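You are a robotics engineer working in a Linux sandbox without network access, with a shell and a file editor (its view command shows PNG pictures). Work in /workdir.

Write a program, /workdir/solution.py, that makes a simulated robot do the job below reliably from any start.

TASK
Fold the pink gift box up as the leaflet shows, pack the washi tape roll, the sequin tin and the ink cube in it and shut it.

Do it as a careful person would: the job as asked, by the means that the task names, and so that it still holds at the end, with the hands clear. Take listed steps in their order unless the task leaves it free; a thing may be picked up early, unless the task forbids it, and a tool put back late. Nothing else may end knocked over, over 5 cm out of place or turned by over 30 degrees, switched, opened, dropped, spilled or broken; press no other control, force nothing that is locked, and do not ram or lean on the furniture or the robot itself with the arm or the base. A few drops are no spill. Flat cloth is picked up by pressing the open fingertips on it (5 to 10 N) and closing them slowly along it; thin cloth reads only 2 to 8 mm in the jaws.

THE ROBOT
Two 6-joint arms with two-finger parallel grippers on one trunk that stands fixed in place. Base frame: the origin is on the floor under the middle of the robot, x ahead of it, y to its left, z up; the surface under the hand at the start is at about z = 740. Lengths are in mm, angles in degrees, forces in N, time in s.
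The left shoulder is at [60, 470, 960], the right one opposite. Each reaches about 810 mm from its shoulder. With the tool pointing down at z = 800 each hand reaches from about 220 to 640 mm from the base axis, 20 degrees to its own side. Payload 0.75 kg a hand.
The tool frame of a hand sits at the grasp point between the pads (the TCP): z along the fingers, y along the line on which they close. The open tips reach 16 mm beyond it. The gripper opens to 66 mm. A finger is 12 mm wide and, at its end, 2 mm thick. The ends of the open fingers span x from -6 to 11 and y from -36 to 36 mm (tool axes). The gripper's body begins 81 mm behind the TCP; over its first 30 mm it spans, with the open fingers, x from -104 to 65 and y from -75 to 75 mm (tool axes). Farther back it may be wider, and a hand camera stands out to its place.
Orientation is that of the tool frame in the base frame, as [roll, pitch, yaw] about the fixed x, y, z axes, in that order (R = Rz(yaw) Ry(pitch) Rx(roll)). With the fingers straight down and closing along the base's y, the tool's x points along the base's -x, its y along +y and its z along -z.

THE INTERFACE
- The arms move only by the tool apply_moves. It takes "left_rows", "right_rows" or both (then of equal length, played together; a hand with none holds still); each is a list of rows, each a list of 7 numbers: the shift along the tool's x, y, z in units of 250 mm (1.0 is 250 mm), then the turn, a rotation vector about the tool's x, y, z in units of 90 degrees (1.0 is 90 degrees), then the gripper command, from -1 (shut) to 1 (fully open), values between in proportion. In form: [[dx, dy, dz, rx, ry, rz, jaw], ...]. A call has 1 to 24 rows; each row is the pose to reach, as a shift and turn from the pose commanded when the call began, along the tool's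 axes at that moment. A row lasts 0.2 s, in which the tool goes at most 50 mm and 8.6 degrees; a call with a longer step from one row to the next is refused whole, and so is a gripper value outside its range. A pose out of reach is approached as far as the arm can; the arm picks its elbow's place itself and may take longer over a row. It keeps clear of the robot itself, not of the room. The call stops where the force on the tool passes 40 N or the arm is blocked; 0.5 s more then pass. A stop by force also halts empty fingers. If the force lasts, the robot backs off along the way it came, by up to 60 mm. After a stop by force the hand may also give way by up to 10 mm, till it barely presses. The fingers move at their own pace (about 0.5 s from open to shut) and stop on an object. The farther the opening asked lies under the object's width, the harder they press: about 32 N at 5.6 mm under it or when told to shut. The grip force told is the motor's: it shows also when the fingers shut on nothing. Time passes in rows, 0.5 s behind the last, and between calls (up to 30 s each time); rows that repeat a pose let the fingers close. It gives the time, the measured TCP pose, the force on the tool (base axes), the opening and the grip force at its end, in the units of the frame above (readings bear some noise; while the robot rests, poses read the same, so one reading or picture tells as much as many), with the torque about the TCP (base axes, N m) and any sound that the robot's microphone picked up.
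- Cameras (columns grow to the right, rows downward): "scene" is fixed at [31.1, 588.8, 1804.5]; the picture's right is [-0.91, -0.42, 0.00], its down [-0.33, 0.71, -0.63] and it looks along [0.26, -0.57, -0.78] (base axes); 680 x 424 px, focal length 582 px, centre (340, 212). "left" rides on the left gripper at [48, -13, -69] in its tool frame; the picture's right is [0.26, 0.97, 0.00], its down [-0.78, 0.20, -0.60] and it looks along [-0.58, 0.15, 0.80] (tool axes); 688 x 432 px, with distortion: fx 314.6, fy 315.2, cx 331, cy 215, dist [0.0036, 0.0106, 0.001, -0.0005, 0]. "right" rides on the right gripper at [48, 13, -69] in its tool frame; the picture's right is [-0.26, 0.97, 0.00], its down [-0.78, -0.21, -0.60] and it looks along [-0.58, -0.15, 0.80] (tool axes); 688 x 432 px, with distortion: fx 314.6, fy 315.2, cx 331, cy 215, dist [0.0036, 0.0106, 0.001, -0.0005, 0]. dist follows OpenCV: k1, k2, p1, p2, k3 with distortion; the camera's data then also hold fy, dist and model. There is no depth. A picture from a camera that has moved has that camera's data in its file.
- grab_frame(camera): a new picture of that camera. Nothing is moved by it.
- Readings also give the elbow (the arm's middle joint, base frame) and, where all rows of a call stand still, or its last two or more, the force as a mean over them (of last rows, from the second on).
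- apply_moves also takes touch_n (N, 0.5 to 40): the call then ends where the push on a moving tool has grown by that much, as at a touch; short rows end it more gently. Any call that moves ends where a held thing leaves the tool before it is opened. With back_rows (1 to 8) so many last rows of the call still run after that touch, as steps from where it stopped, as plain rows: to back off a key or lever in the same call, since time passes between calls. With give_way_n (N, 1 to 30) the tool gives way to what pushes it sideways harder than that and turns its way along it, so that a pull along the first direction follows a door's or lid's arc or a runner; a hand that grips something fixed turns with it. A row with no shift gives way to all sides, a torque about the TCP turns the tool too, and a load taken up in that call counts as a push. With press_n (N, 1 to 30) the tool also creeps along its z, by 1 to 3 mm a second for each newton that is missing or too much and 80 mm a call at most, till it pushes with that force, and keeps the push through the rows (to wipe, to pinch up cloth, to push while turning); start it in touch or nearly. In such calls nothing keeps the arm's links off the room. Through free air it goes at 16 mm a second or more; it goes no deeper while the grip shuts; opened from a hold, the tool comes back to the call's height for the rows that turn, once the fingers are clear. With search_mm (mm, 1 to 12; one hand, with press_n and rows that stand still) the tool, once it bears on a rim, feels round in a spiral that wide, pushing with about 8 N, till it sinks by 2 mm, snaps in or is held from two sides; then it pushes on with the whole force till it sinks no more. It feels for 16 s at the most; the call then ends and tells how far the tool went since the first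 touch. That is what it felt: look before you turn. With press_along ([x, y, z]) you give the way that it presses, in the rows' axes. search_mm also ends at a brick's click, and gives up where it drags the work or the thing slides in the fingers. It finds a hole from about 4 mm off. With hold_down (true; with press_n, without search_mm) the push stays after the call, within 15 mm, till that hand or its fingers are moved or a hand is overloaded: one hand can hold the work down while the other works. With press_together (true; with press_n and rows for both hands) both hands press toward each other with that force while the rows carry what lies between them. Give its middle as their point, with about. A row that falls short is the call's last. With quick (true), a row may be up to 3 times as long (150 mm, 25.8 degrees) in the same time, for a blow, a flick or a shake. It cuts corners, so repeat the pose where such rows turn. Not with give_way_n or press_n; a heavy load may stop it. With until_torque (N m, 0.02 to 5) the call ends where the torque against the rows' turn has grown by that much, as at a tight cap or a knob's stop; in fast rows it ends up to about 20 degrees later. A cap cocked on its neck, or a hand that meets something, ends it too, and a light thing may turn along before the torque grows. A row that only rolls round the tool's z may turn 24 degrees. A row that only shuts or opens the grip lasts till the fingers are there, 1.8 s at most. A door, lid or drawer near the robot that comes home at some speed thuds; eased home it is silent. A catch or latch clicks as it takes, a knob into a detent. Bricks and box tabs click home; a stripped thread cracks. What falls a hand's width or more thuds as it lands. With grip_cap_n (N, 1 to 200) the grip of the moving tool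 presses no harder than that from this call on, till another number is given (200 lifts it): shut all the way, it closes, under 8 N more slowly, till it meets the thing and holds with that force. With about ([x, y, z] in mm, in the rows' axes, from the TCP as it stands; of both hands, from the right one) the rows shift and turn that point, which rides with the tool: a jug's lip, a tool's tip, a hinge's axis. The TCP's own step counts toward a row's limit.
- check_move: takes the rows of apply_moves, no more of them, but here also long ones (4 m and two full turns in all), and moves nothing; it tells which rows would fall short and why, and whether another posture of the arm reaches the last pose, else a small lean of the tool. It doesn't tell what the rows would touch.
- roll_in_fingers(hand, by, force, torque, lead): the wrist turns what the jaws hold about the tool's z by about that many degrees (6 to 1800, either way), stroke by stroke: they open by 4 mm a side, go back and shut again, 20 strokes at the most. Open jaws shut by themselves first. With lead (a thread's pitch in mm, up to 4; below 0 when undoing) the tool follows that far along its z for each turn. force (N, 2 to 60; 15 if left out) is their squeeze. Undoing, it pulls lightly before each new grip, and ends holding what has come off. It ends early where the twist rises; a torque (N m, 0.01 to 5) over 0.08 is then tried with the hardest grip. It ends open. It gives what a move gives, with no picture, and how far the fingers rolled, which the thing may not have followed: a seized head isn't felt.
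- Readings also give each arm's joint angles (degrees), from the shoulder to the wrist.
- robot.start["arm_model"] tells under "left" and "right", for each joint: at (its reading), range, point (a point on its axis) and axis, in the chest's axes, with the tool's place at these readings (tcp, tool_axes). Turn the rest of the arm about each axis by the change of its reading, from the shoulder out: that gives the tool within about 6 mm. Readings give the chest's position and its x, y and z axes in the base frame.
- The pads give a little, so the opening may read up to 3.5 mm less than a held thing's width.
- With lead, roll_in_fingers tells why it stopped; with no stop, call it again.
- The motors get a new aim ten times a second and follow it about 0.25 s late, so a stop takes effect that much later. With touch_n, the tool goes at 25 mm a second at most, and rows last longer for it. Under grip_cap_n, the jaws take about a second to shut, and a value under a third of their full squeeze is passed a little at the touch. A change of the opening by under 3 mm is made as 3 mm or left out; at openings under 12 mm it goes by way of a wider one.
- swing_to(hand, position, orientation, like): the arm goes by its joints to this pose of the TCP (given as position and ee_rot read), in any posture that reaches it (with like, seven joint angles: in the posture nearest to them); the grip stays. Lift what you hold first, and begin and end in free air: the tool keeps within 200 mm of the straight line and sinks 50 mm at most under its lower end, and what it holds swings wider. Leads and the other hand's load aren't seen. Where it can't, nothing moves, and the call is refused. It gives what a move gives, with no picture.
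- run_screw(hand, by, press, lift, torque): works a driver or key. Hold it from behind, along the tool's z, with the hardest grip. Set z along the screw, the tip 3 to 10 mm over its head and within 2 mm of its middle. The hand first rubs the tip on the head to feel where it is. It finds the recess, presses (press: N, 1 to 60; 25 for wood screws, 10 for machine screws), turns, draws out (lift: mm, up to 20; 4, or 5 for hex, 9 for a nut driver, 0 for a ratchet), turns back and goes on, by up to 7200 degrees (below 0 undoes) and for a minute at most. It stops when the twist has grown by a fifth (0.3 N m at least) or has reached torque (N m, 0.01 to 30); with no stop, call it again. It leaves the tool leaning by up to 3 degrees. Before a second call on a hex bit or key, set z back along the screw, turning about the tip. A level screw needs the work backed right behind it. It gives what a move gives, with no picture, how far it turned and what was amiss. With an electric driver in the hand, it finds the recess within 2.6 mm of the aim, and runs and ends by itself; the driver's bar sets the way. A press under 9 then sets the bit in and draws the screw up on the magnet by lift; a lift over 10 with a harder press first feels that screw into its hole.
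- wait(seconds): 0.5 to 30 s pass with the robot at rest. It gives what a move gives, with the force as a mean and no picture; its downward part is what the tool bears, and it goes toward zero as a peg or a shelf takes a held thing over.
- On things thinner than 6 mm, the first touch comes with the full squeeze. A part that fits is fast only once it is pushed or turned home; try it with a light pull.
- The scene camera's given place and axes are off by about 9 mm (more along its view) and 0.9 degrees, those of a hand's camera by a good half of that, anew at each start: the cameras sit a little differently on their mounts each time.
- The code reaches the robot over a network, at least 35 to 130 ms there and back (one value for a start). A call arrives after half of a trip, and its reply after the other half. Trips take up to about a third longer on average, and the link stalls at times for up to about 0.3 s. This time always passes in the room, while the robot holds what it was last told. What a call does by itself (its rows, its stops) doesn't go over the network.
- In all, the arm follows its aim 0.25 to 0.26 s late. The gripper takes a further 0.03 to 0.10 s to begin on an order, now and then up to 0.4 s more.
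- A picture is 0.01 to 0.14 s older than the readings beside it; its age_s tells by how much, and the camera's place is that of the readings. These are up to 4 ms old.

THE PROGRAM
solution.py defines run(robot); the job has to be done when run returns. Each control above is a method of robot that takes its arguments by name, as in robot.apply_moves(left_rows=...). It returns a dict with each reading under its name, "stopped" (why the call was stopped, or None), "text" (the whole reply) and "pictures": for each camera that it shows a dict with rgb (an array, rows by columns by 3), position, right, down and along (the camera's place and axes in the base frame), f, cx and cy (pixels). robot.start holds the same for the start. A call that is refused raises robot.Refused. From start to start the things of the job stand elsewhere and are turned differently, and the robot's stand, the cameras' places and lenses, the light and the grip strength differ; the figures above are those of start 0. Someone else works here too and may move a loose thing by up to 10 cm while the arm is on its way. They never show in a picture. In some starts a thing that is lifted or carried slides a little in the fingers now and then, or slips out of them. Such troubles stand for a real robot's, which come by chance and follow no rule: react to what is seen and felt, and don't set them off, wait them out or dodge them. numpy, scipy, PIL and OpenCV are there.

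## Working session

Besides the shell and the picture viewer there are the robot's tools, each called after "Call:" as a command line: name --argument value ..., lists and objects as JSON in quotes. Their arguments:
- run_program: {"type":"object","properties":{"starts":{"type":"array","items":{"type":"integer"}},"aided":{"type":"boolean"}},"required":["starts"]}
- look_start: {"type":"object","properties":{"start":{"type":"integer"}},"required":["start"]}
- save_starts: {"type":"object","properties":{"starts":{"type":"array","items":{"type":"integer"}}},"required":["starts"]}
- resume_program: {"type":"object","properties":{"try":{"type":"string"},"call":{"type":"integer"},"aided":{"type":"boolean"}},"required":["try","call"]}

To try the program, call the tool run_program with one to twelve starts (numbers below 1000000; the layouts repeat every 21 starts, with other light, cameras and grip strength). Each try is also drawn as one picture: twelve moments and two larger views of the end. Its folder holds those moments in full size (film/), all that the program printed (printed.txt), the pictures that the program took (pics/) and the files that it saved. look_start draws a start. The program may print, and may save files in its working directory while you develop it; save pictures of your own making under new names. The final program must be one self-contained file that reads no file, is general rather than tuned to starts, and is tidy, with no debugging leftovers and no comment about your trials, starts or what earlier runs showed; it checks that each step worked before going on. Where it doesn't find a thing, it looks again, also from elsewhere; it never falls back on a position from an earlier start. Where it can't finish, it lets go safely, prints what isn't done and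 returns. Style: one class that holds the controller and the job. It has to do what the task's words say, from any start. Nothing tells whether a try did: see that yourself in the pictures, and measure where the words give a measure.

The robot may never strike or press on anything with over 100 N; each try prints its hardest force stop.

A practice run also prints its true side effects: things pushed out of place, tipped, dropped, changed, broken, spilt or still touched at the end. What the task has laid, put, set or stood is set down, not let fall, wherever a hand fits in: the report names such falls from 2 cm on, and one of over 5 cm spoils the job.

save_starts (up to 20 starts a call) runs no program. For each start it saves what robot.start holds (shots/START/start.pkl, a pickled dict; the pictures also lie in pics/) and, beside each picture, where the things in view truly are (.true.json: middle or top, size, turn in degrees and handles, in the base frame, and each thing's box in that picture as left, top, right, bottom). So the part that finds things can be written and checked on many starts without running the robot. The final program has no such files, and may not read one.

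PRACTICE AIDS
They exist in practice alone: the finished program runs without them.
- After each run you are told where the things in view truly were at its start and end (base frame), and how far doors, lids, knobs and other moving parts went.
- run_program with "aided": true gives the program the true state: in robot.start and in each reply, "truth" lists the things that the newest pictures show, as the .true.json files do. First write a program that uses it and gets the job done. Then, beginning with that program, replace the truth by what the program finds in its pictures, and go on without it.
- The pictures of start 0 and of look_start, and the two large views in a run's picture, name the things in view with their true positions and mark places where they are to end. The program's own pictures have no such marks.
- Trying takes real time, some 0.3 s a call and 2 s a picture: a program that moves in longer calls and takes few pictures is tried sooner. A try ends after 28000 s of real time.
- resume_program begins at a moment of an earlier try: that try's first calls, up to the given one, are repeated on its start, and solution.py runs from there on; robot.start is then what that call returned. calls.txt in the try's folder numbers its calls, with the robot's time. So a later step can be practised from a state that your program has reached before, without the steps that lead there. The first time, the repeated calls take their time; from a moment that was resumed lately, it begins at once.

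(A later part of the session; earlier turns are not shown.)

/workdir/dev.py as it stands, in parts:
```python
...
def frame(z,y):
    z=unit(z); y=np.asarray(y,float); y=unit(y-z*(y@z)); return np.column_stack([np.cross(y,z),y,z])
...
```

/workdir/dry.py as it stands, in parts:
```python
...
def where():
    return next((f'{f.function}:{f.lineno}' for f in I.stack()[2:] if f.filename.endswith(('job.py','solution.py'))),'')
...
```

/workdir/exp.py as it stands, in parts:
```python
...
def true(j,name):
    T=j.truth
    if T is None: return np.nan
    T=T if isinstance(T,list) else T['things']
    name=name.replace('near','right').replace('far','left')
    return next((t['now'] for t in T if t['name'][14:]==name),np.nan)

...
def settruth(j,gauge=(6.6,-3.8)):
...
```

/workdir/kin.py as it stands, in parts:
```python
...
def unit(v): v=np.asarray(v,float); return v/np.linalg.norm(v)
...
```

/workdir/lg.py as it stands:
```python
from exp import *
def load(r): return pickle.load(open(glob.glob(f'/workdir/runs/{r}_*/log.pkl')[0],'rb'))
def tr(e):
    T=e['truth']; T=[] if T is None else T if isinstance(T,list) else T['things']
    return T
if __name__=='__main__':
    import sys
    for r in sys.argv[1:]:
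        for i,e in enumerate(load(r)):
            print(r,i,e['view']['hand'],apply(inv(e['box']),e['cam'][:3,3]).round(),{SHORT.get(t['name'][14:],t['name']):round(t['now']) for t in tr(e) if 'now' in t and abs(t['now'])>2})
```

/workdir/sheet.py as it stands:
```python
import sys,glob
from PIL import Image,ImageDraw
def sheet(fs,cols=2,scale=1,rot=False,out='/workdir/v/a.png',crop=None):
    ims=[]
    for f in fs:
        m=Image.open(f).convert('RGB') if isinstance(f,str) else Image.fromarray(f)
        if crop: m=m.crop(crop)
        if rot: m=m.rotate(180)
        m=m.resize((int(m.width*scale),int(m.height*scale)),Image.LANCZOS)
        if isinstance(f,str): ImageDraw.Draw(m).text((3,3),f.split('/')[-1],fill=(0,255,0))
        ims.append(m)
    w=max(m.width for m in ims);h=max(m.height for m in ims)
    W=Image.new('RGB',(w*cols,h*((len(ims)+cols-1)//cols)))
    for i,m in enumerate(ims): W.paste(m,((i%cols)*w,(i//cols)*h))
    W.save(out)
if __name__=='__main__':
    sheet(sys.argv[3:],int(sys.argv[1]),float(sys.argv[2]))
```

View /workdir/v/a.png

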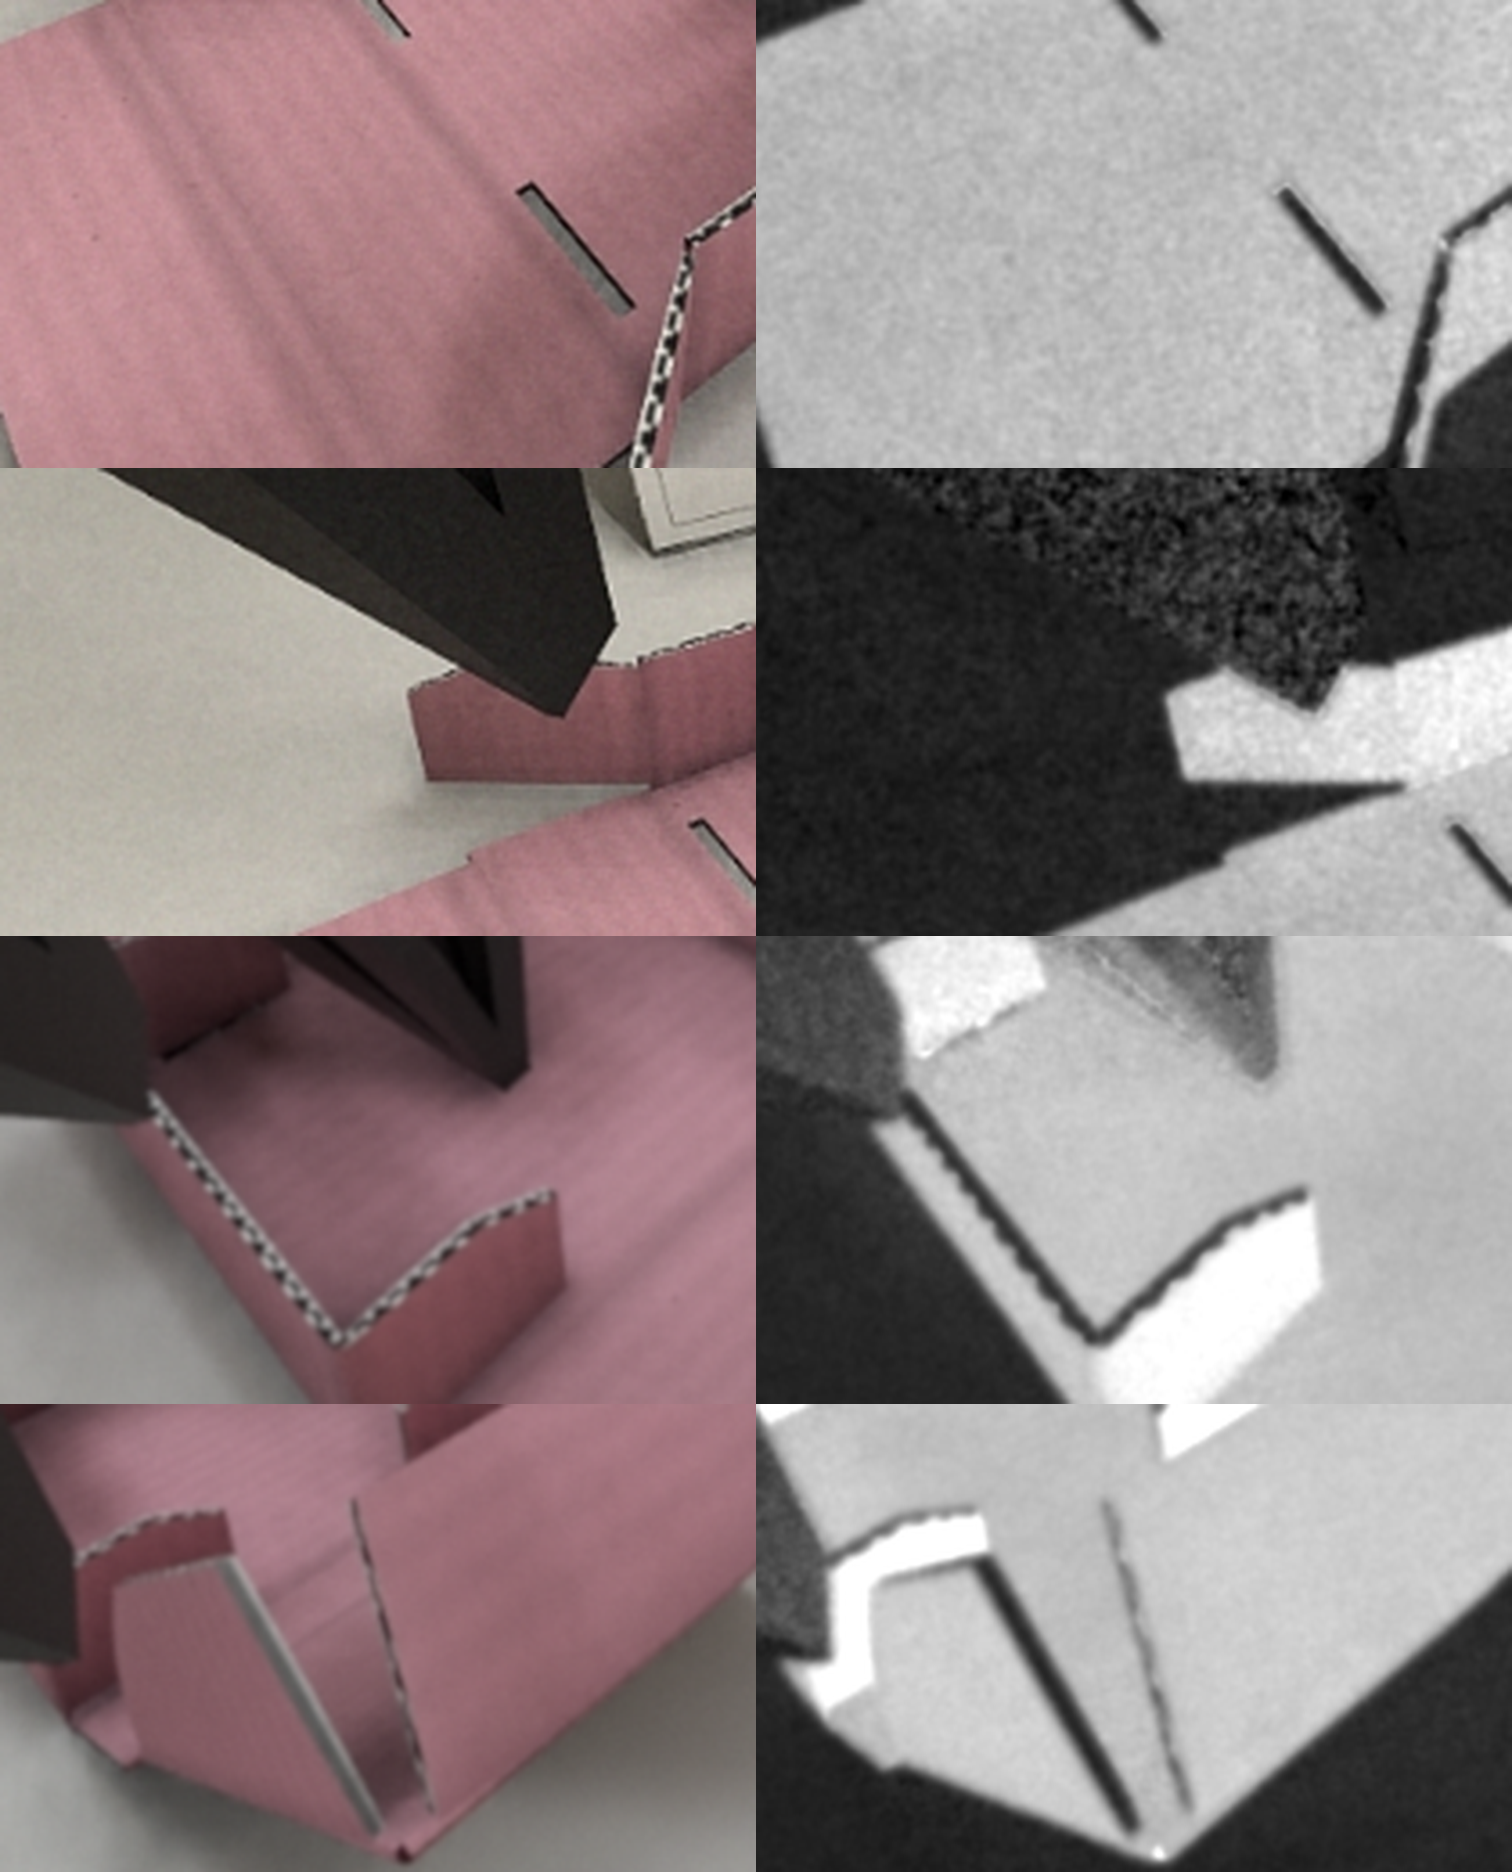

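```bash
cd /workdir && cat > vis.py <<'E'
from geo import *

NAMES = list(PANELS)


def half_planes(hull, count=7):
    out = unit(np.roll(hull, -1, 0) - hull) @ [[0, -1], [1, 0]]
    return np.resize(np.c_[out, -(hull * out).sum(1)], (count, 3))


BOUNDS = np.array([half_planes(HULLS[name]) for name in NAMES])


def outline_points(step=4.0):
    """Points on the panels' rims: their panel, place, direction, and whether on a crease."""
    samples = []
    for index, (name, (parent, _, _, outline)) in enumerate(PANELS.items()):
        kin = [n for n, p in PANELS.items() if p[0] == name or n == parent]
        for a, b in zip(np.array(outline, float), np.roll(outline, -1, 0)):
            along = unit(b - a)
            for u in np.arange(2.5, np.linalg.norm(b - a) - 2, step):
                beyond = a + along * u + (along[1], -along[0])
                crease = [n for n in kin if within(HULLS[n], beyond)]
                if parent not in crease:
                    samples.append((index, np.r_[a + along * u, CARD / 2], np.r_[along, 0], bool(crease)))
    return [np.array(column) for column in zip(*samples)]


OUTLINE = outline_points()


def each(Ts, points):
    """Each point moved by its own pose."""
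    return np.einsum("nij,nj->ni", Ts[:, :3, :3], points) + Ts[:, :3, 3]


def seen_from(camera, angles):
    """The panels' poses in the frame of a camera that is placed in the box frame."""
    return inv(camera) @ np.array(list(panel_poses(angles).values()))


def card_depths(poses, rays):
    """How far along each ray from the camera each panel lies; inf where it misses."""
    back = poses[:, :3, :3].transpose(0, 2, 1)
    eye = -back @ poses[:, :3, 3:]
    rays = back @ rays.T
    u = (CARD / 2 - eye[:, 2]) / np.where(np.abs(rays[:, 2]) < 1e-6, 1e-6, rays[:, 2])
    beyond = BOUNDS[..., :2] @ (eye[:, :2] + u[:, None] * rays[:, :2]) + BOUNDS[..., 2:]
    return np.where((u > 0) & (beyond.max(1) <= 0), u, np.inf)


def card_outline(view, poses, chosen=slice(None)):
    """The card's edges that a camera sees: panel, flat point, pixel, outward normal, and whether card lies beyond."""
    panel, points, along, crease = (column[chosen] for column in OUTLINE)
    T = poses[panel]
    R = T[:, :3, :3]
    rays, tangent, up = each(T, points), np.einsum("nij,nj->ni", R, along), R[:, :, 2]
    out = np.cross(tangent, up)
    side = unit(np.cross(tangent, rays))
    side *= np.where((side * out).sum(1) < 0, -1, 1)[:, None]
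    facing = -(unit(rays) * up).sum(1)
    offset = np.where(crease[:, None], side, up * np.sign(facing)[:, None]) * CARD / 2
    depths = card_depths(poses, rays + 2.5 * side)
    depths[panel, np.arange(len(panel))] = np.inf
    nearest, strip = depths.min(0), -(unit(rays) * out).sum(1) > 0.35
    covered = np.isfinite(nearest) & (crease | ~strip)
    keep = ((nearest > 1.02) & ~(crease & covered) & (rays[:, 2] > 25) & (crease | (np.abs(facing) > 0.08))
            & (card_depths(poses, rays - 1.0 * side).min(0) > 0.98))
    pixels, normals = image_normals(view, (rays + offset)[keep], tangent[keep], side[keep])
    flat = points + np.einsum("nji,nj->ni", R, offset)
    return panel[keep], flat[keep], pixels, normals, covered[keep]


def analyse2(picture):
    view = analyse(picture)
    rgb = np.exp(view["logs"]) - 12
    card = view["pink"] > 0.7
    plain = (view["light"] > 0.6) & (np.abs(view["pink"]) < 0.25)
    white = np.median(rgb[plain], 0) if plain.sum() > 500 else np.full(3, rgb.max())
    tint = rgb / white @ (1, -2, 1)
    tint /= np.median(tint[card]) if card.sum() > 500 else 0.4
    dark = np.uint8((view["light"] < 0.42) & (view["pink"] < 0.85))
    hidden = cv2.dilate(cv2.morphologyEx(dark, cv2.MORPH_OPEN, np.ones((6, 6))), np.ones((5, 5)))
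    view["layers"] = np.float32(np.dstack([tint, view["grey"], view["pink"], 1 - hidden]))
    votes = np.clip(4 * view["pink"] - 2, -1, 1) * (1 - hidden)
    view["votes"] = cv2.resize(np.float32(votes), None, fx=0.5, fy=0.5, interpolation=cv2.INTER_AREA)
    return view


def edge_profiles(view, pixels, normals, covered, offsets):
    """How much each point, moved along its normal, looks like the card's edge (0 to 1), and whether it shows."""
    def layers(step):
        at = np.float32(pixels[:, None] + normals[:, None] * (offsets[None, :, None] + step))
        return np.moveaxis(cv2.remap(view["layers"], at, None, cv2.INTER_LINEAR), 2, 0)

    if not len(pixels):
        return np.zeros((2, 0, len(offsets)))
    inner, outer = layers(-1.5), layers(1.5)
    bare = np.minimum((inner[0] - outer[0]) / 0.55, 1.6 * (inner[2] - outer[2]) + 0.3)
    shade = np.hypot((inner[1] - outer[1]) / 0.25, (inner[2] - outer[2]) / 0.35) * (outer[2] > 0.4)
    shown = inner[3] * outer[3]
    return np.maximum(np.where(covered[:, None], shade, bare), 0) * (inner[2] > 0.4) * shown, shown


def overlap(view, poses):
    """How much more pink than other ground the card's silhouette covers, in pixels."""
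    mask = np.zeros(view["votes"].shape, np.uint8)
    for name, T in zip(NAMES, poses):
        local = HULLS[name] @ T[:3, :2].T + T[:3, 2] * CARD / 2 + T[:3, 3]
        if local[:, 2].min() > 25:
            cv2.fillConvexPoly(mask, np.int32((project(view, local) - 0.5) * 8), 1, shift=4)
    return 4 * cv2.mean(view["votes"], mask)[0] * cv2.countNonZero(mask)


def agreement(view, poses):
    _, _, pixels, normals, covered = card_outline(view, poses)
    strength, shown = edge_profiles(view, pixels, normals, covered, np.array([-1.0, 1.0]))
    return overlap(view, poses) / 25 + ((np.minimum(strength, 1).max(1) - 0.35) * shown.min(1)).sum()


def match_edges(view, poses, reach):
    """For the edges that are found near their places: panel, flat point, pixel and normal."""
    panel, flat, pixels, normals, covered = card_outline(view, poses)
    offsets = np.arange(-reach - 0.5, reach + 0.6, 0.5)
    strength, shown = edge_profiles(view, pixels, normals, covered, offsets)
    k = np.clip((np.tanh(strength) * (1 - 0.3 * (offsets / reach) ** 2)).argmax(1), 1, len(offsets) - 2)
    a, b, c = (strength[np.arange(len(k)), k + i] for i in (-1, 0, 1))
    offset = offsets[k] + 0.25 * np.clip((a - c) / np.minimum(a - 2 * b + c, -1e-9), -2, 2)
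    shows = shown[:, len(offsets) // 2] > 0.9
    good = (b > 0.5) & shows
    return (panel[good], flat[good], (pixels + normals * offset[:, None])[good], normals[good]), shows.sum()


def misses(view, poses, matches):
    panel, flat, found, normals = matches
    return ((project(view, each(poses[panel], flat)) - found) * normals).sum(1)
E
cat > vt.py <<'E'
from lg import *
from vis import *
from sheet import sheet
class J: pass
def truth_state(e,gauge=(6.6,-3.8)):
    j=J(); j.truth=e['truth']; j.box=e['box']; j.angles=dict(e['angles']); settruth(j,gauge); return j.box,j.angles
def draw(view,poses,reach=3):
    im=cv2.resize(view['rgb'],None,fx=2,fy=2,interpolation=cv2.INTER_CUBIC)
    panel,flat,px,n,cov=card_outline(view,poses)
    s,sh=edge_profiles(view,px,n,cov,np.array([-1.,0,1]))
    for p,c,a,b in zip(px,cov,s.max(1),sh.min(1)):
        if b>.5: cv2.circle(im,tuple(int(v) for v in (p*2+.5)*8),8*2,((0,255,255) if c else (0,255,0)) if a>.5 else ((0,0,255) if c else (255,0,0)),-1,shift=3)
    return im
if __name__=='__main__':
    L=load('053'); M=load('075'); N=load('070'); ims=[]
    for e in (L[11],L[26],N[-1],M[-1]):
        v=analyse2(e['view']); box,ang=truth_state(e); P=seen_from(inv(box)@e['cam'],ang)
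        t=time.time(); a=[agreement(v,P) for _ in range(10)][0]; print(a,overlap(v,P),(time.time()-t)/10,len(OUTLINE[0]))
        ims.append(draw(v,P)[0:560,200:1180])
    sheet(ims,2,1,rot=True)
E
python vt.py
```

```text
2047.3241 48050.84011554718 0.0036437273025512694 834
2350.0925 56865.76631522179 0.0019980907440185548 834
1169.1859 26420.658163070675 0.0018232107162475587 834
1080.5933 25813.37607574463 0.0017920970916748048 834
```

View /workdir/v/a.png

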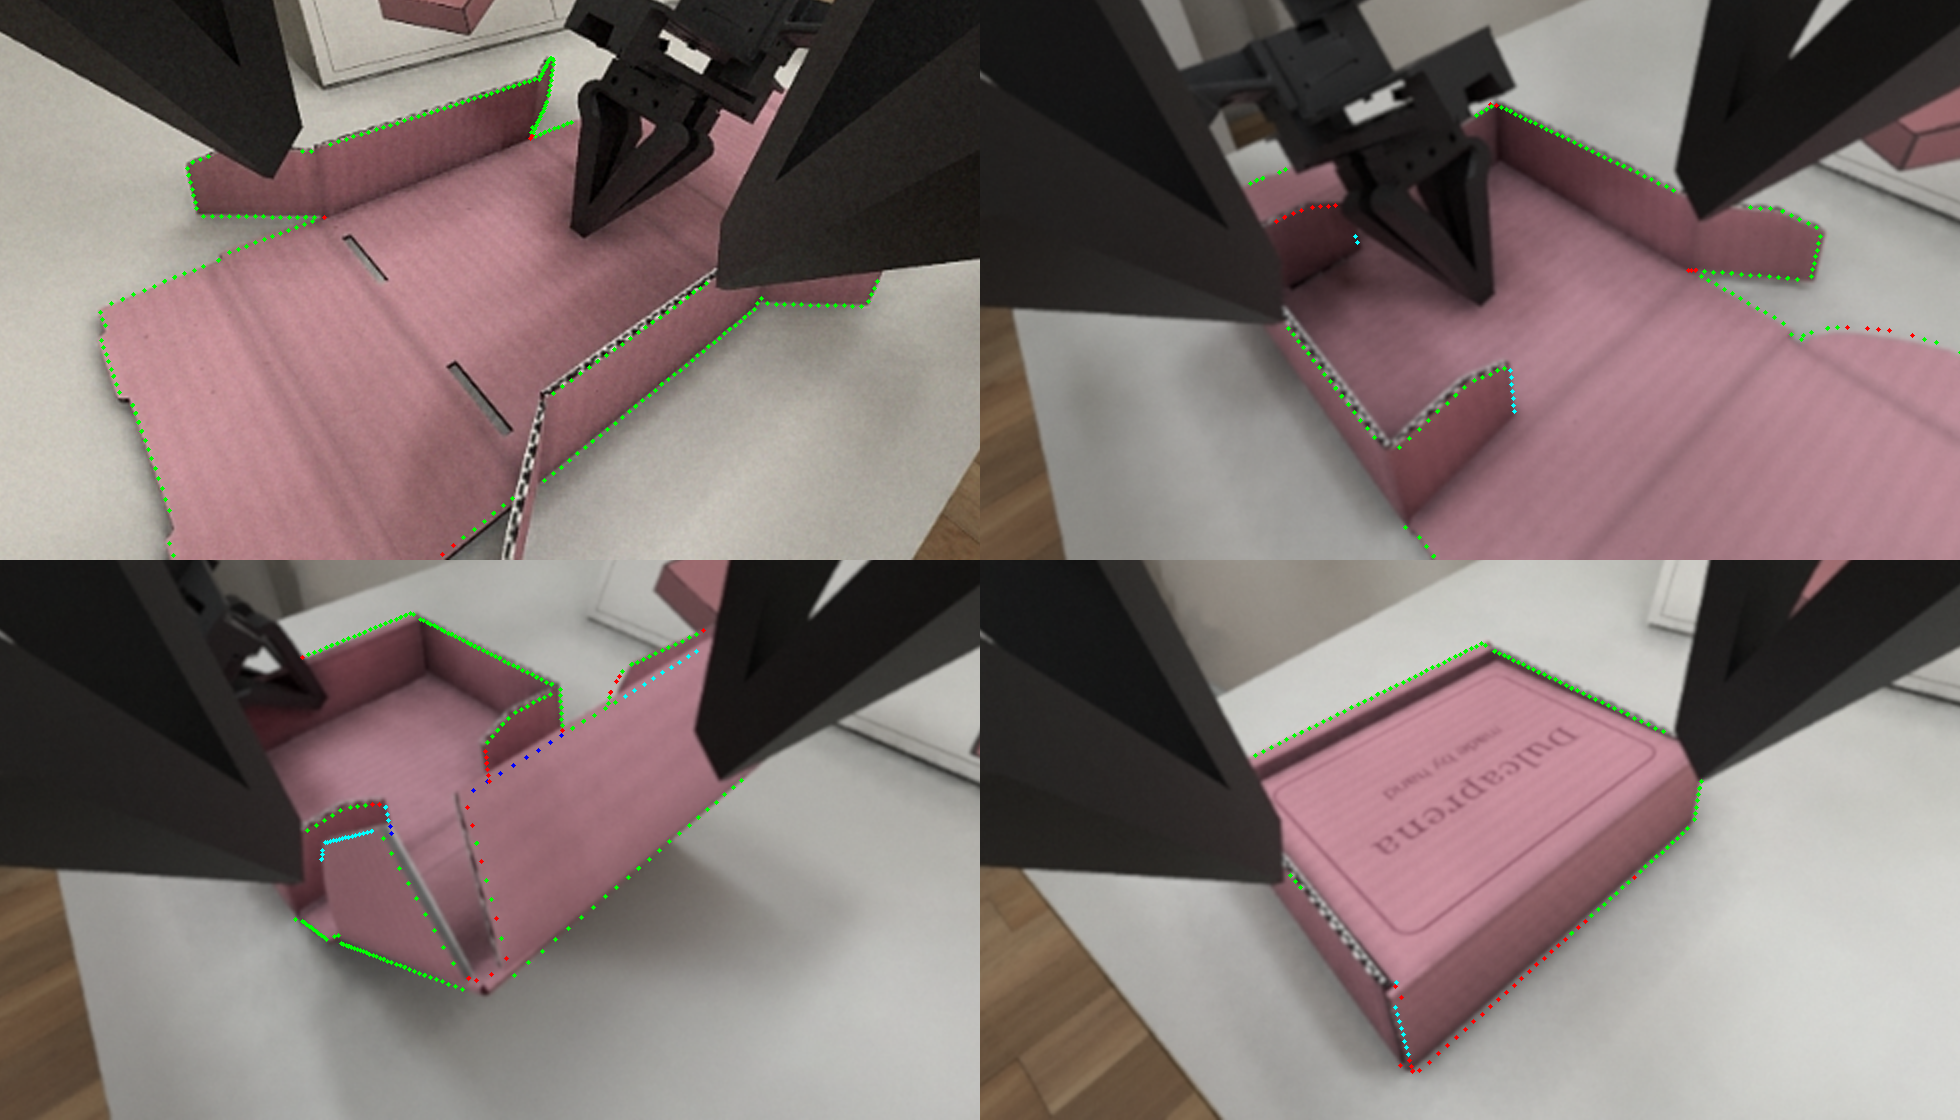

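```bash
cd /workdir && cat >> vis.py <<'E'


def fit_box(views, cameras, place, angles, free=()):
    """Fit the box's place and its creases to pictures; free creases may stand anywhere in their range.

    Gives the place (x, y, yaw), the angles, and the share of the edges in view that were found.
    """
    first = np.r_[place, [angles[name] for name in NAMES[1:]]]
    spread = np.r_[30, 30, 10, [12 if name in free else 2.5 for name in NAMES[1:]]]

    def poses(x):
        folded = on_table(*x[:3]) @ seen_from(np.eye(4), dict(zip(NAMES[1:], x[3:])))
        return [inv(camera) @ folded for camera in cameras]

    def score(x):
        return sum(map(agreement, views, poses(x))) - 2 * np.log1p(((x - first) / spread) ** 2).sum()

    def climb(x, steps):
        best = score(x)
        for step in steps:
            moves = np.zeros((6, len(x)))
            moves[:, :3] = np.vstack([np.eye(3), -np.eye(3)]) * (step, step, step / 2.5)
            for _ in range(8):
                scores = [score(x + move) for move in moves]
                if max(scores) <= best:
                    break
                x, best = x + moves[np.argmax(scores)], max(scores)
        return x

    def scan(x):
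        for name in free:
            tries = np.tile(x, (71, 1))
            tries[1:, 2 + NAMES.index(name)] = np.linspace(*free[name], 70)
            x = max(tries, key=score)
        return x

    def refine(x, reaches):
        centre = x.copy()
        for reach in reaches:
            found = [match_edges(view, p, reach) for view, p in zip(views, poses(x))]

            def errors(x):
                seen = [misses(view, p, m) for view, p, (m, _) in zip(views, poses(x), found)]
                return np.r_[softened(np.concatenate(seen), reach / 4) / 2, (x - centre) / spread]

            x = least_squares(errors, x, max_nfev=6).x
        return x, sum(len(m[0]) for m, _ in found) / (sum(count for _, count in found) + 10)

    x, _ = refine(scan(climb(first, (20, 8, 3))), (12, 6, 3))
    x, share = refine(scan(x), (6, 3, 2))
    return x[:3], dict(zip(NAMES[1:], x[3:])), share
E
cat > vt2.py <<'E'
from vt import *
import sys
rng=np.random.default_rng(0)
def place_of(T): return np.r_[T[:2,3],rotvec(T[:3,:3])[2]]
SH={'front':'FW','rim':'RIM','inner':'IN','back':'BW','lid':'LID','flap':'FLAP'}
def sh(n): return SH.get(n) or n[0]+''.join(w[0].upper() for w in n.split()[1:])
for r in sys.argv[1:]:
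    L=load(r); prev=None
    for i,e in enumerate(L):
        c=apply(inv(e['box']),e['cam'][:3,3])
        if c[2]<170 or e['view']['hand']=='scene' or e['view']['opening']<60 or not tr(e): continue
        box,ang=truth_state(e); v=analyse2(e['view'])
        ch=[n for n in ang if prev and abs(ang[n]-prev[n])>8][:3]; prev=ang
        a0={n:a+(rng.uniform(-30,30) if n in ch and n not in('back','lid') else rng.uniform(-8,8) if n in ch else 0) for n,a in ang.items()}
        free={n:((-45,170) if n not in('back','lid') else (0,100)) for n in ch}
        t=time.time(); p,a,s=fit_box([v],[e['cam']],place_of(box)+rng.uniform(-1,1,3)*(12,12,5),a0,free)
        print(r,i,e['view']['hand'][0],'dp',p-place_of(box),'share %.2f'%s,' '.join(f"{'*' if n in ch else ''}{sh(n)}{ang[n]:.0f}{a[n]-ang[n]:+.0f}" for n in ang if n in ch or abs(a[n]-ang[n])>2.5),'%.1fs'%(time.time()-t))
E
python vt2.py 052 053 054 055 059 068 069 070 075
```

```text
052 0 l dp [ 0.5  0.8 -0.8] share 0.94  0.4s
052 1 r dp [ 1.  -1.  -0.7] share 0.87  0.4s
052 5 l dp [-0.4  1.3 -0.2] share 0.94 nS5+3 0.4s
052 11 l dp [-1.2  1.  -0.4] share 0.94 *nS26+3 0.8s
052 15 l dp [ 0.1  1.1 -0.8] share 0.89  0.4s
052 21 l dp [-0.8  1.6 -0.8] share 0.87 *fS29-6 0.8s
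052 23 l dp [ 0.9  1.3 -0.9] share 0.92 *fS88+1 fFE0-12 *fBE-14-1 1.3s
052 25 l dp [ 1.7  1.7 -0.2] share 0.93 fFE0-12 *nS85-11 1.0s
052 30 l dp [ 0.3  0.8 -0.3] share 0.89 *nFE17-0 1.0s
053 0 l dp [ 0.6  0.7 -0. ] share 0.87 fS65-3 0.5s
053 1 l dp [-0.3  1.  -0.5] share 0.84 fS65-3 *nS64-0 0.9s
053 6 l dp [ 0.9  1.1 -0.4] share 0.93 *fS91+1 *fFE-34+0 *fBE-36-3 1.7s
053 11 l dp [ 0.8  0.6 -0. ] share 0.94 *nS94-1 *nFE-37-2 *nBE-39+2 1.7s
053 16 l dp [0.1 1.3 0.1] share 0.93 *nFE94+0 0.8s
053 21 l dp [ 0.7  0.5 -0.8] share 0.94 *fFE94-0 0.8s
053 26 r dp [ 0.9 -0.3 -0.9] share 0.87 *nBE95-0 0.7s
054 0 r dp [ 0.2 -0.3 -0.9] share 0.88  0.4s
054 1 l dp [-0.1  0.5 -1. ] share 0.91  0.4s
054 2 l dp [-0.3  1.1  0.1] share 0.91  0.4s
054 3 l dp [ 0.2  1.3 -0. ] share 0.91  0.4s
054 4 l dp [0.1 1.2 0.1] share 0.92  0.4s
054 5 l dp [ 0.1  0.7 -0.9] share 0.91  0.3s
054 6 l dp [-0.1  1.2 -1.2] share 0.93  0.3s
055 2 l dp [ 0.7  0.7 -0.9] share 0.92 RIM9-3 0.4s
055 5 l dp [ 1.8  0.3 -0.2] share 0.92 *IN13-3 0.7s
055 12 l dp [-2.2  3.6 -0.7] share 0.82 *FW48+4 *RIM52-14 *IN30+15 1.5s
059 8 r dp [ 0.4 -0.2 -0.7] share 0.94  0.5s
068 0 r dp [ 0.5 -0.5 -0.9] share 0.86  0.5s
068 1 r dp [-1. -2. -0.] share 0.85  0.4s
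068 5 r dp [-0.1 -0.6  0.2] share 0.79 FW90+3 *nW80-0 0.8s
068 6 r dp [-0.   0.1  0.1] share 0.82  0.4s
068 10 r dp [ 0.1 -0.1 -0.6] share 0.82 *fW83-8 0.8s
068 11 r dp [ 0.3 -1.6 -0.3] share 0.78 fW83-5 0.4s
068 15 r dp [ 0.3 -2.2 -0.2] share 0.85 BW34+3 LID9-3 *FLAP59+1 fBE93-3 0.9s
068 22 r dp [ 0.6 -0.1 -0.3] share 0.93 *BW16-1 *LID22+1 fW83-5 1.2s
068 23 l dp [-0.8  0.8 -0.7] share 0.88 nBE94+3 0.4s
068 24 r dp [-1.5 -0.8 -0.7] share 0.72  0.4s
068 31 r dp [7.6 3.  4.6] share 0.00  0.1s
068 38 r dp [-3.1  1.3  0.9] share 0.00  0.1s
068 45 r dp [ 4.   1.5 -0.4] share 0.84  0.4s
069 3 r dp [ 0.1 -1.6 -0.3] share 0.88  0.4s
069 10 r dp [ 0.1 -0.9 -0.7] share 0.90 BW29+3 LID8-3 *FLAP100+2 fW83-3 nW80+3 0.9s
069 11 l dp [ 0.4 -0.5 -0.2] share 0.85  0.4s
069 12 r dp [-0.3 -2.4 -0.1] share 0.76  0.6s
069 19 r dp [  8.8 -10.6  -1.2] share 0.00  0.1s
069 26 r dp [-1.7 19.7  4.8] share 0.00  0.1s
069 33 r dp [ 0.7 -1.7 -0.4] share 0.90 fW79-4 nW80+4 0.5s
070 0 r dp [ 0.2 -1.1  0. ] share 0.75 fW83-5 0.5s
070 6 r dp [-0.2 -0.  -0. ] share 0.79 *fW96-8 0.9s
070 12 r dp [-0.2 -0.4 -0.3] share 0.83 fW96-6 *nW95-1 0.9s
070 13 r dp [ 0.9 -1.3 -0.3] share 0.84 fW96-5 0.6s
070 17 r dp [ 0.2 -0.3 -0.2] share 0.88 *FLAP62+3 0.8s
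070 23 r dp [ 0.6  0.4 -0.2] share 0.89 FW90+3 *FLAP99+3 fW96+4 0.8s
075 0 l dp [-0.6 -0.   0. ] share 0.89  0.4s
075 1 r dp [ 0.4 -0.1 -0. ] share 0.89  0.5s
075 17 l dp [ 0.9  1.  -1.1] share 0.89 *BW87+0 *LID95-1 *FLAP84+33 1.5s
075 18 r dp [ 0.8  1.7 -0.5] share 0.87  0.4s
```

```bash
cd /workdir && cat > vt3.py <<'E'
from vt import *
import sys,collections
def place_of(T): return np.r_[T[:2,3],rotvec(T[:3,:3])[2]]
acc=collections.defaultdict(list)
for r in sys.argv[1:]:
    for i,e in enumerate(load(r)):
        c=apply(inv(e['box']),e['cam'][:3,3])
        if c[2]<170 or e['view']['hand']=='scene' or e['view']['opening']<60 or not tr(e): continue
        box,ang=truth_state(e); v=analyse2(e['view']); x=place_of(box)
        for reach in (8,4,4):
            P=seen_from(inv(on_table(*x))@e['cam'],ang); m,_=match_edges(v,P,reach)
            if len(m[0])<40: break
            x=least_squares(lambda x:softened(misses(v,seen_from(inv(on_table(*x))@e['cam'],ang),m),1),x).x
        else:
            P=seen_from(inv(on_table(*x))@e['cam'],ang); m,_=match_edges(v,P,5); er=misses(v,P,m)
            panel,flat,found,n=m
            k=[np.argmin(np.linalg.norm(OUTLINE[1]-f,axis=1)+100*(OUTLINE[0]!=p)) for p,f in zip(panel,flat)]
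            out=np.cross(OUTLINE[2][k],Z); g=misses(v,P,(panel,flat+out,found,n))-er
            for kk,a,b in zip(k,er,g):
                if abs(b)>0.45: acc[kk].append(-a/b)
last=None
for k in sorted(acc):
    if len(acc[k])>=3:
        key=(NAMES[OUTLINE[0][k]],tuple(OUTLINE[2][k][:2].round(2)),bool(OUTLINE[3][k]))
        if key!=last: print(); print(key[0],'crease' if key[2] else '',OUTLINE[1][k][:2].round(),end=': '); cnt=0
        if cnt%3==0 or 'wing' in key[0] or 'flap' in key[0]: print('%.1f'%np.median(acc[k]),end=' ')
        cnt+=1; last=key
E
python vt3.py 052 053 054 055 059 060 062 064 068 069 070 072 075
```

```text
floor  [ 82. -69.]: 0.8 
floor crease [79. 72.]: -0.5 -0.3 -0.3 -0.2 -0.2 -0.2 -0.2 -0.2 -0.2 0.2 0.0 -0.1 -0.1 0.2 
floor  [-82.  69.]: 1.3 
floor crease [-82.  65.]: -0.4 -0.4 -0.6 -0.3 -0.5 -0.6 -0.5 -0.5 -0.5 -0.4 -0.4 -0.5 
floor crease [-79. -72.]: -1.3 -0.5 -0.5 -0.7 -0.6 -0.4 -0.2 -0.2 -0.4 -0.1 -0.3 -0.3 -0.2 
front  [82. 74.]: 0.6 1.9 1.8 1.9 
front crease [ 79. 117.]: -0.2 -0.6 -0.8 -0.8 -0.9 -1.0 -0.9 -0.8 -0.9 -1.0 -0.8 -0.4 
front  [-82. 114.]: 1.0 1.2 1.0 1.4 
rim  [ 79. 119.]: 0.0 
rim  [-79. 121.]: -0.3 
inner  [ 79. 126.]: -0.2 -0.3 -0.3 -0.6 
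inner  [ 74. 166.]: -0.1 0.4 0.6 0.6 0.1 0.1 0.1 -0.0 
back  [  82. -114.]: -0.2 -0.1 0.0 -0.2 
back  [-82. -74.]: 0.3 0.4 0.4 0.3 
back  [ -79. -117.]: 3.0 
back crease [  77. -117.]: -0.9 
lid  [  78. -247.]: -0.5 
lid crease [  78. -239.]: 3.6 -0.4 -0.5 -0.5 -0.7 -0.7 -0.7 -0.7 -0.9 
lid  [  78. -119.]: -0.0 
lid  [ -78. -119.]: 1.9 
lid crease [ -78. -123.]: -0.2 -0.5 -0.4 -0.4 -0.3 -0.3 -0.2 -0.3 -0.3 -0.1 
lid  [ -78. -243.]: 0.1 
lid  [ -75. -250.]: 5.6 
lid crease [ -71. -250.]: 0.8 0.1 -0.0 0.0 -0.0 -0.1 -0.2 -0.2 -0.3 -0.3 -0.3 -0.3 
lid  [  73. -250.]: 1.4 
flap  [  61. -283.]: 0.6 1.1 0.9 0.6 0.4 0.4 0.4 0.4 3.1 
flap  [ -71. -252.]: 0.5 0.6 0.1 0.3 0.1 0.6 0.3 0.7 0.4 
flap  [ -58. -285.]: 0.4 0.5 0.6 0.5 0.7 0.9 0.9 1.1 1.0 0.9 1.0 0.9 0.8 0.9 1.2 1.1 1.0 0.6 0.5 0.5 0.5 0.4 0.2 0.3 0.2 0.3 0.2 0.1 0.1 
far side  [ 84. -68.]: 2.8 
far side crease [ 88. -68.]: -1.7 -1.5 -1.4 -0.0 
far side  [127. -66.]: 0.2 0.0 -0.0 0.1 0.1 0.0 0.0 0.1 0.0 0.1 0.1 
far side crease [124.  68.]: 2.9 -1.0 -1.1 -1.3 
far side  [84. 68.]: 1.4 
far front ear  [125.  71.]: 0.5 0.4 0.5 
far front ear  [124. 109.]: 0.5 -0.1 
far front ear  [113. 127.]: -0.3 -0.2 -0.1 
far front ear  [ 84. 124.]: -0.7 -1.1 -0.9 -1.1 -1.8 
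far back ear  [  87. -120.]: 1.7 0.1 -0.6 
far back ear  [ 116. -118.]: -0.3 -0.7 
far back ear  [125. -98.]: -0.1 -0.1 0.1 
far back ear  [ 84. -75.]: -1.7 -2.0 -1.6 -1.5 
far wing  [  79. -240.]: 1.0 1.2 2.4 2.5 2.4 2.5 2.3 2.2 2.2 
far wing  [ 114. -224.]: -0.0 0.0 -0.0 0.1 0.0 0.0 -0.0 0.0 -0.1 -0.0 -0.0 -0.1 -0.0 -0.1 -0.1 
far wing  [ 113. -161.]: -1.0 -1.4 -1.8 
far wing  [ 107. -146.]: -2.2 -2.0 -2.0 
far wing  [  97. -133.]: -1.6 -1.1 -0.8 
far wing  [  85. -124.]: -1.0 -1.0 
near side  [-127.   66.]: 0.9 0.2 0.0 -0.1 -0.2 -0.1 -0.0 0.0 -0.0 -0.1 0.0 
near side  [-84. -68.]: 0.6 
near front ear  [-87. 127.]: 0.0 -0.2 -0.2 
near front ear  [-117.  125.]: -0.9 -0.2 
near front ear  [-125.  104.]: 0.3 0.3 0.5 
near front ear  [-84.  71.]: -0.4 
near back ear  [-125.  -71.]: 0.4 0.0 -1.2 
near back ear  [-123. -103.]: -1.0 -0.5 
near back ear  [-112. -120.]: 0.2 0.5 0.4 
near back ear  [ -84. -118.]: -0.4 -0.4 -0.8 -1.1 
near wing  [ -79. -123.]: 0.1 -0.9 
near wing  [ -89. -127.]: -0.8 -0.6 -0.6 
near wing  [-100. -137.]: -0.8 -0.8 -1.1 
near wing  [-109. -150.]: -1.1 -0.7 -0.1 
near wing  [-114. -166.]: -0.0 0.1 0.2 0.1 0.0 0.0 0.0 0.0 0.0 0.0 0.0 0.1 0.1 0.1 0.0 
near wing  [-112. -228.]: -0.1 0.0 0.1 -0.0 0.3 0.3 0.8 0.9 1.3 
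```

```bash
cd /workdir && python - <<'E'
from lg import *
from sheet import sheet
import json
L=load('069')
sheet([L[i]['view']['rgb'] for i in (12,13,19,26,33,17)],2,1.2,rot=True)
for s in range(20):
    T=json.load(open(glob.glob(f'shots/{s}/pics/*scene*.true.json')[0])); T=T if isinstance(T,list) else T['things']
    print(s,[(t['name'][:4],t['centre'],t.get('yaw')) for t in T if t['name'] in('pink gift box','washi tape roll','sequin tin','ink cube')])
print([t['name'] for t in T])
E
```

```text
0 [('pink', [348.0, 64.0, 741.0], 175.0), ('wash', [341.0, -284.0, 750.0], -90.0), ('sequ', [431.0, -362.0, 750.0], -90.0), ('ink ', [516.0, -337.0, 750.0], -66.0)]
1 [('pink', [397.0, 3.0, 741.0], -162.0), ('wash', [291.0, -288.0, 750.0], -82.0), ('sequ', [419.0, -334.0, 750.0], -103.0), ('ink ', [579.0, -297.0, 750.0], -101.0)]
2 [('pink', [444.0, 2.0, 741.0], 171.0), ('wash', [302.0, -311.0, 750.0], -92.0), ('sequ', [412.0, -341.0, 750.0], -111.0), ('ink ', [547.0, -327.0, 750.0], -106.0)]
3 [('pink', [416.0, 35.0, 741.0], 179.0), ('wash', [380.0, -333.0, 750.0], -89.0), ('sequ', [453.0, -317.0, 750.0], -84.0), ('ink ', [537.0, -336.0, 750.0], -82.0)]
4 [('pink', [366.0, 27.0, 741.0], -166.0), ('wash', [313.0, -355.0, 750.0], -76.0), ('sequ', [474.0, -352.0, 750.0], -81.0), ('ink ', [545.0, -274.0, 750.0], -59.0)]
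5 [('pink', [474.0, 34.0, 741.0], 155.0), ('wash', [469.0, -280.0, 750.0], -101.0), ('sequ', [380.0, -301.0, 750.0], -111.0), ('ink ', [592.0, -332.0, 750.0], -100.0)]
6 [('pink', [429.0, 17.0, 741.0], 173.0), ('wash', [342.0, -314.0, 750.0], -99.0), ('sequ', [467.0, -339.0, 750.0], -68.0), ('ink ', [536.0, -327.0, 750.0], -99.0)]
7 [('pink', [470.0, 31.0, 741.0], 162.0), ('wash', [372.0, -304.0, 750.0], -100.0), ('sequ', [507.0, -318.0, 750.0], -42.0), ('ink ', [581.0, -301.0, 750.0], -112.0)]
8 [('pink', [443.0, 19.0, 741.0], -167.0), ('wash', [314.0, -280.0, 750.0], -108.0), ('sequ', [443.0, -335.0, 750.0], -52.0), ('ink ', [506.0, -331.0, 750.0], -88.0)]
9 [('pink', [429.0, 49.0, 741.0], -168.0), ('sequ', [471.0, -330.0, 750.0], -90.0), ('ink ', [547.0, -297.0, 750.0], -112.0)]
10 [('pink', [421.0, 36.0, 741.0], -169.0), ('wash', [388.0, -304.0, 750.0], -110.0), ('sequ', [517.0, -320.0, 750.0], -84.0), ('ink ', [588.0, -326.0, 750.0], -109.0)]
11 [('pink', [479.0, 24.0, 741.0], 177.0), ('wash', [385.0, -322.0, 750.0], -61.0), ('sequ', [479.0, -322.0, 750.0], -64.0), ('ink ', [561.0, -334.0, 750.0], -99.0)]
12 [('pink', [430.0, 27.0, 741.0], -179.0), ('wash', [292.0, -289.0, 750.0], -80.0), ('sequ', [466.0, -363.0, 750.0], -86.0), ('ink ', [534.0, -363.0, 750.0], -116.0)]
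13 [('pink', [448.0, 29.0, 741.0], 174.0), ('wash', [319.0, -336.0, 750.0], -54.0), ('sequ', [412.0, -323.0, 750.0], -83.0), ('ink ', [514.0, -377.0, 750.0], -109.0)]
14 [('pink', [447.0, 39.0, 741.0], 175.0), ('wash', [357.0, -304.0, 750.0], -119.0), ('sequ', [533.0, -312.0, 750.0], -74.0), ('ink ', [664.0, -264.0, 750.0], -110.0)]
15 [('pink', [462.0, 56.0, 741.0], -180.0), ('wash', [394.0, -350.0, 750.0], -88.0), ('sequ', [530.0, -359.0, 750.0], -53.0), ('ink ', [456.0, -278.0, 750.0], -109.0)]
16 [('pink', [406.0, 41.0, 741.0], -179.0), ('wash', [349.0, -305.0, 750.0], -110.0), ('sequ', [474.0, -301.0, 750.0], -55.0), ('ink ', [422.0, -376.0, 750.0], -82.0)]
17 [('pink', [395.0, 48.0, 741.0], 166.0), ('wash', [338.0, -304.0, 750.0], -98.0), ('sequ', [417.0, -310.0, 750.0], -56.0), ('ink ', [501.0, -283.0, 750.0], -69.0)]
18 [('pink', [474.0, 12.0, 741.0], 169.0), ('sequ', [451.0, -334.0, 750.0], -64.0), ('ink ', [543.0, -317.0, 750.0], -80.0)]
19 [('pink', [443.0, 65.0, 741.0], -164.0), ('wash', [380.0, -332.0, 750.0], -78.0), ('sequ', [470.0, -347.0, 750.0], -62.0), ('ink ', [538.0, -350.0, 750.0], -100.0)]
['pink gift box', 'washi tape roll', 'pink gift box inside', 'sequin tin', 'ink cube', 'stand post', 'price board', 'header sign', 'stand post', 'pink gift box right side', 'ball nut', 'parts holder', 'pink gift box right back ear', 'pink gift box right front ear', 'ball nut', 'pink gift box back wall']
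```

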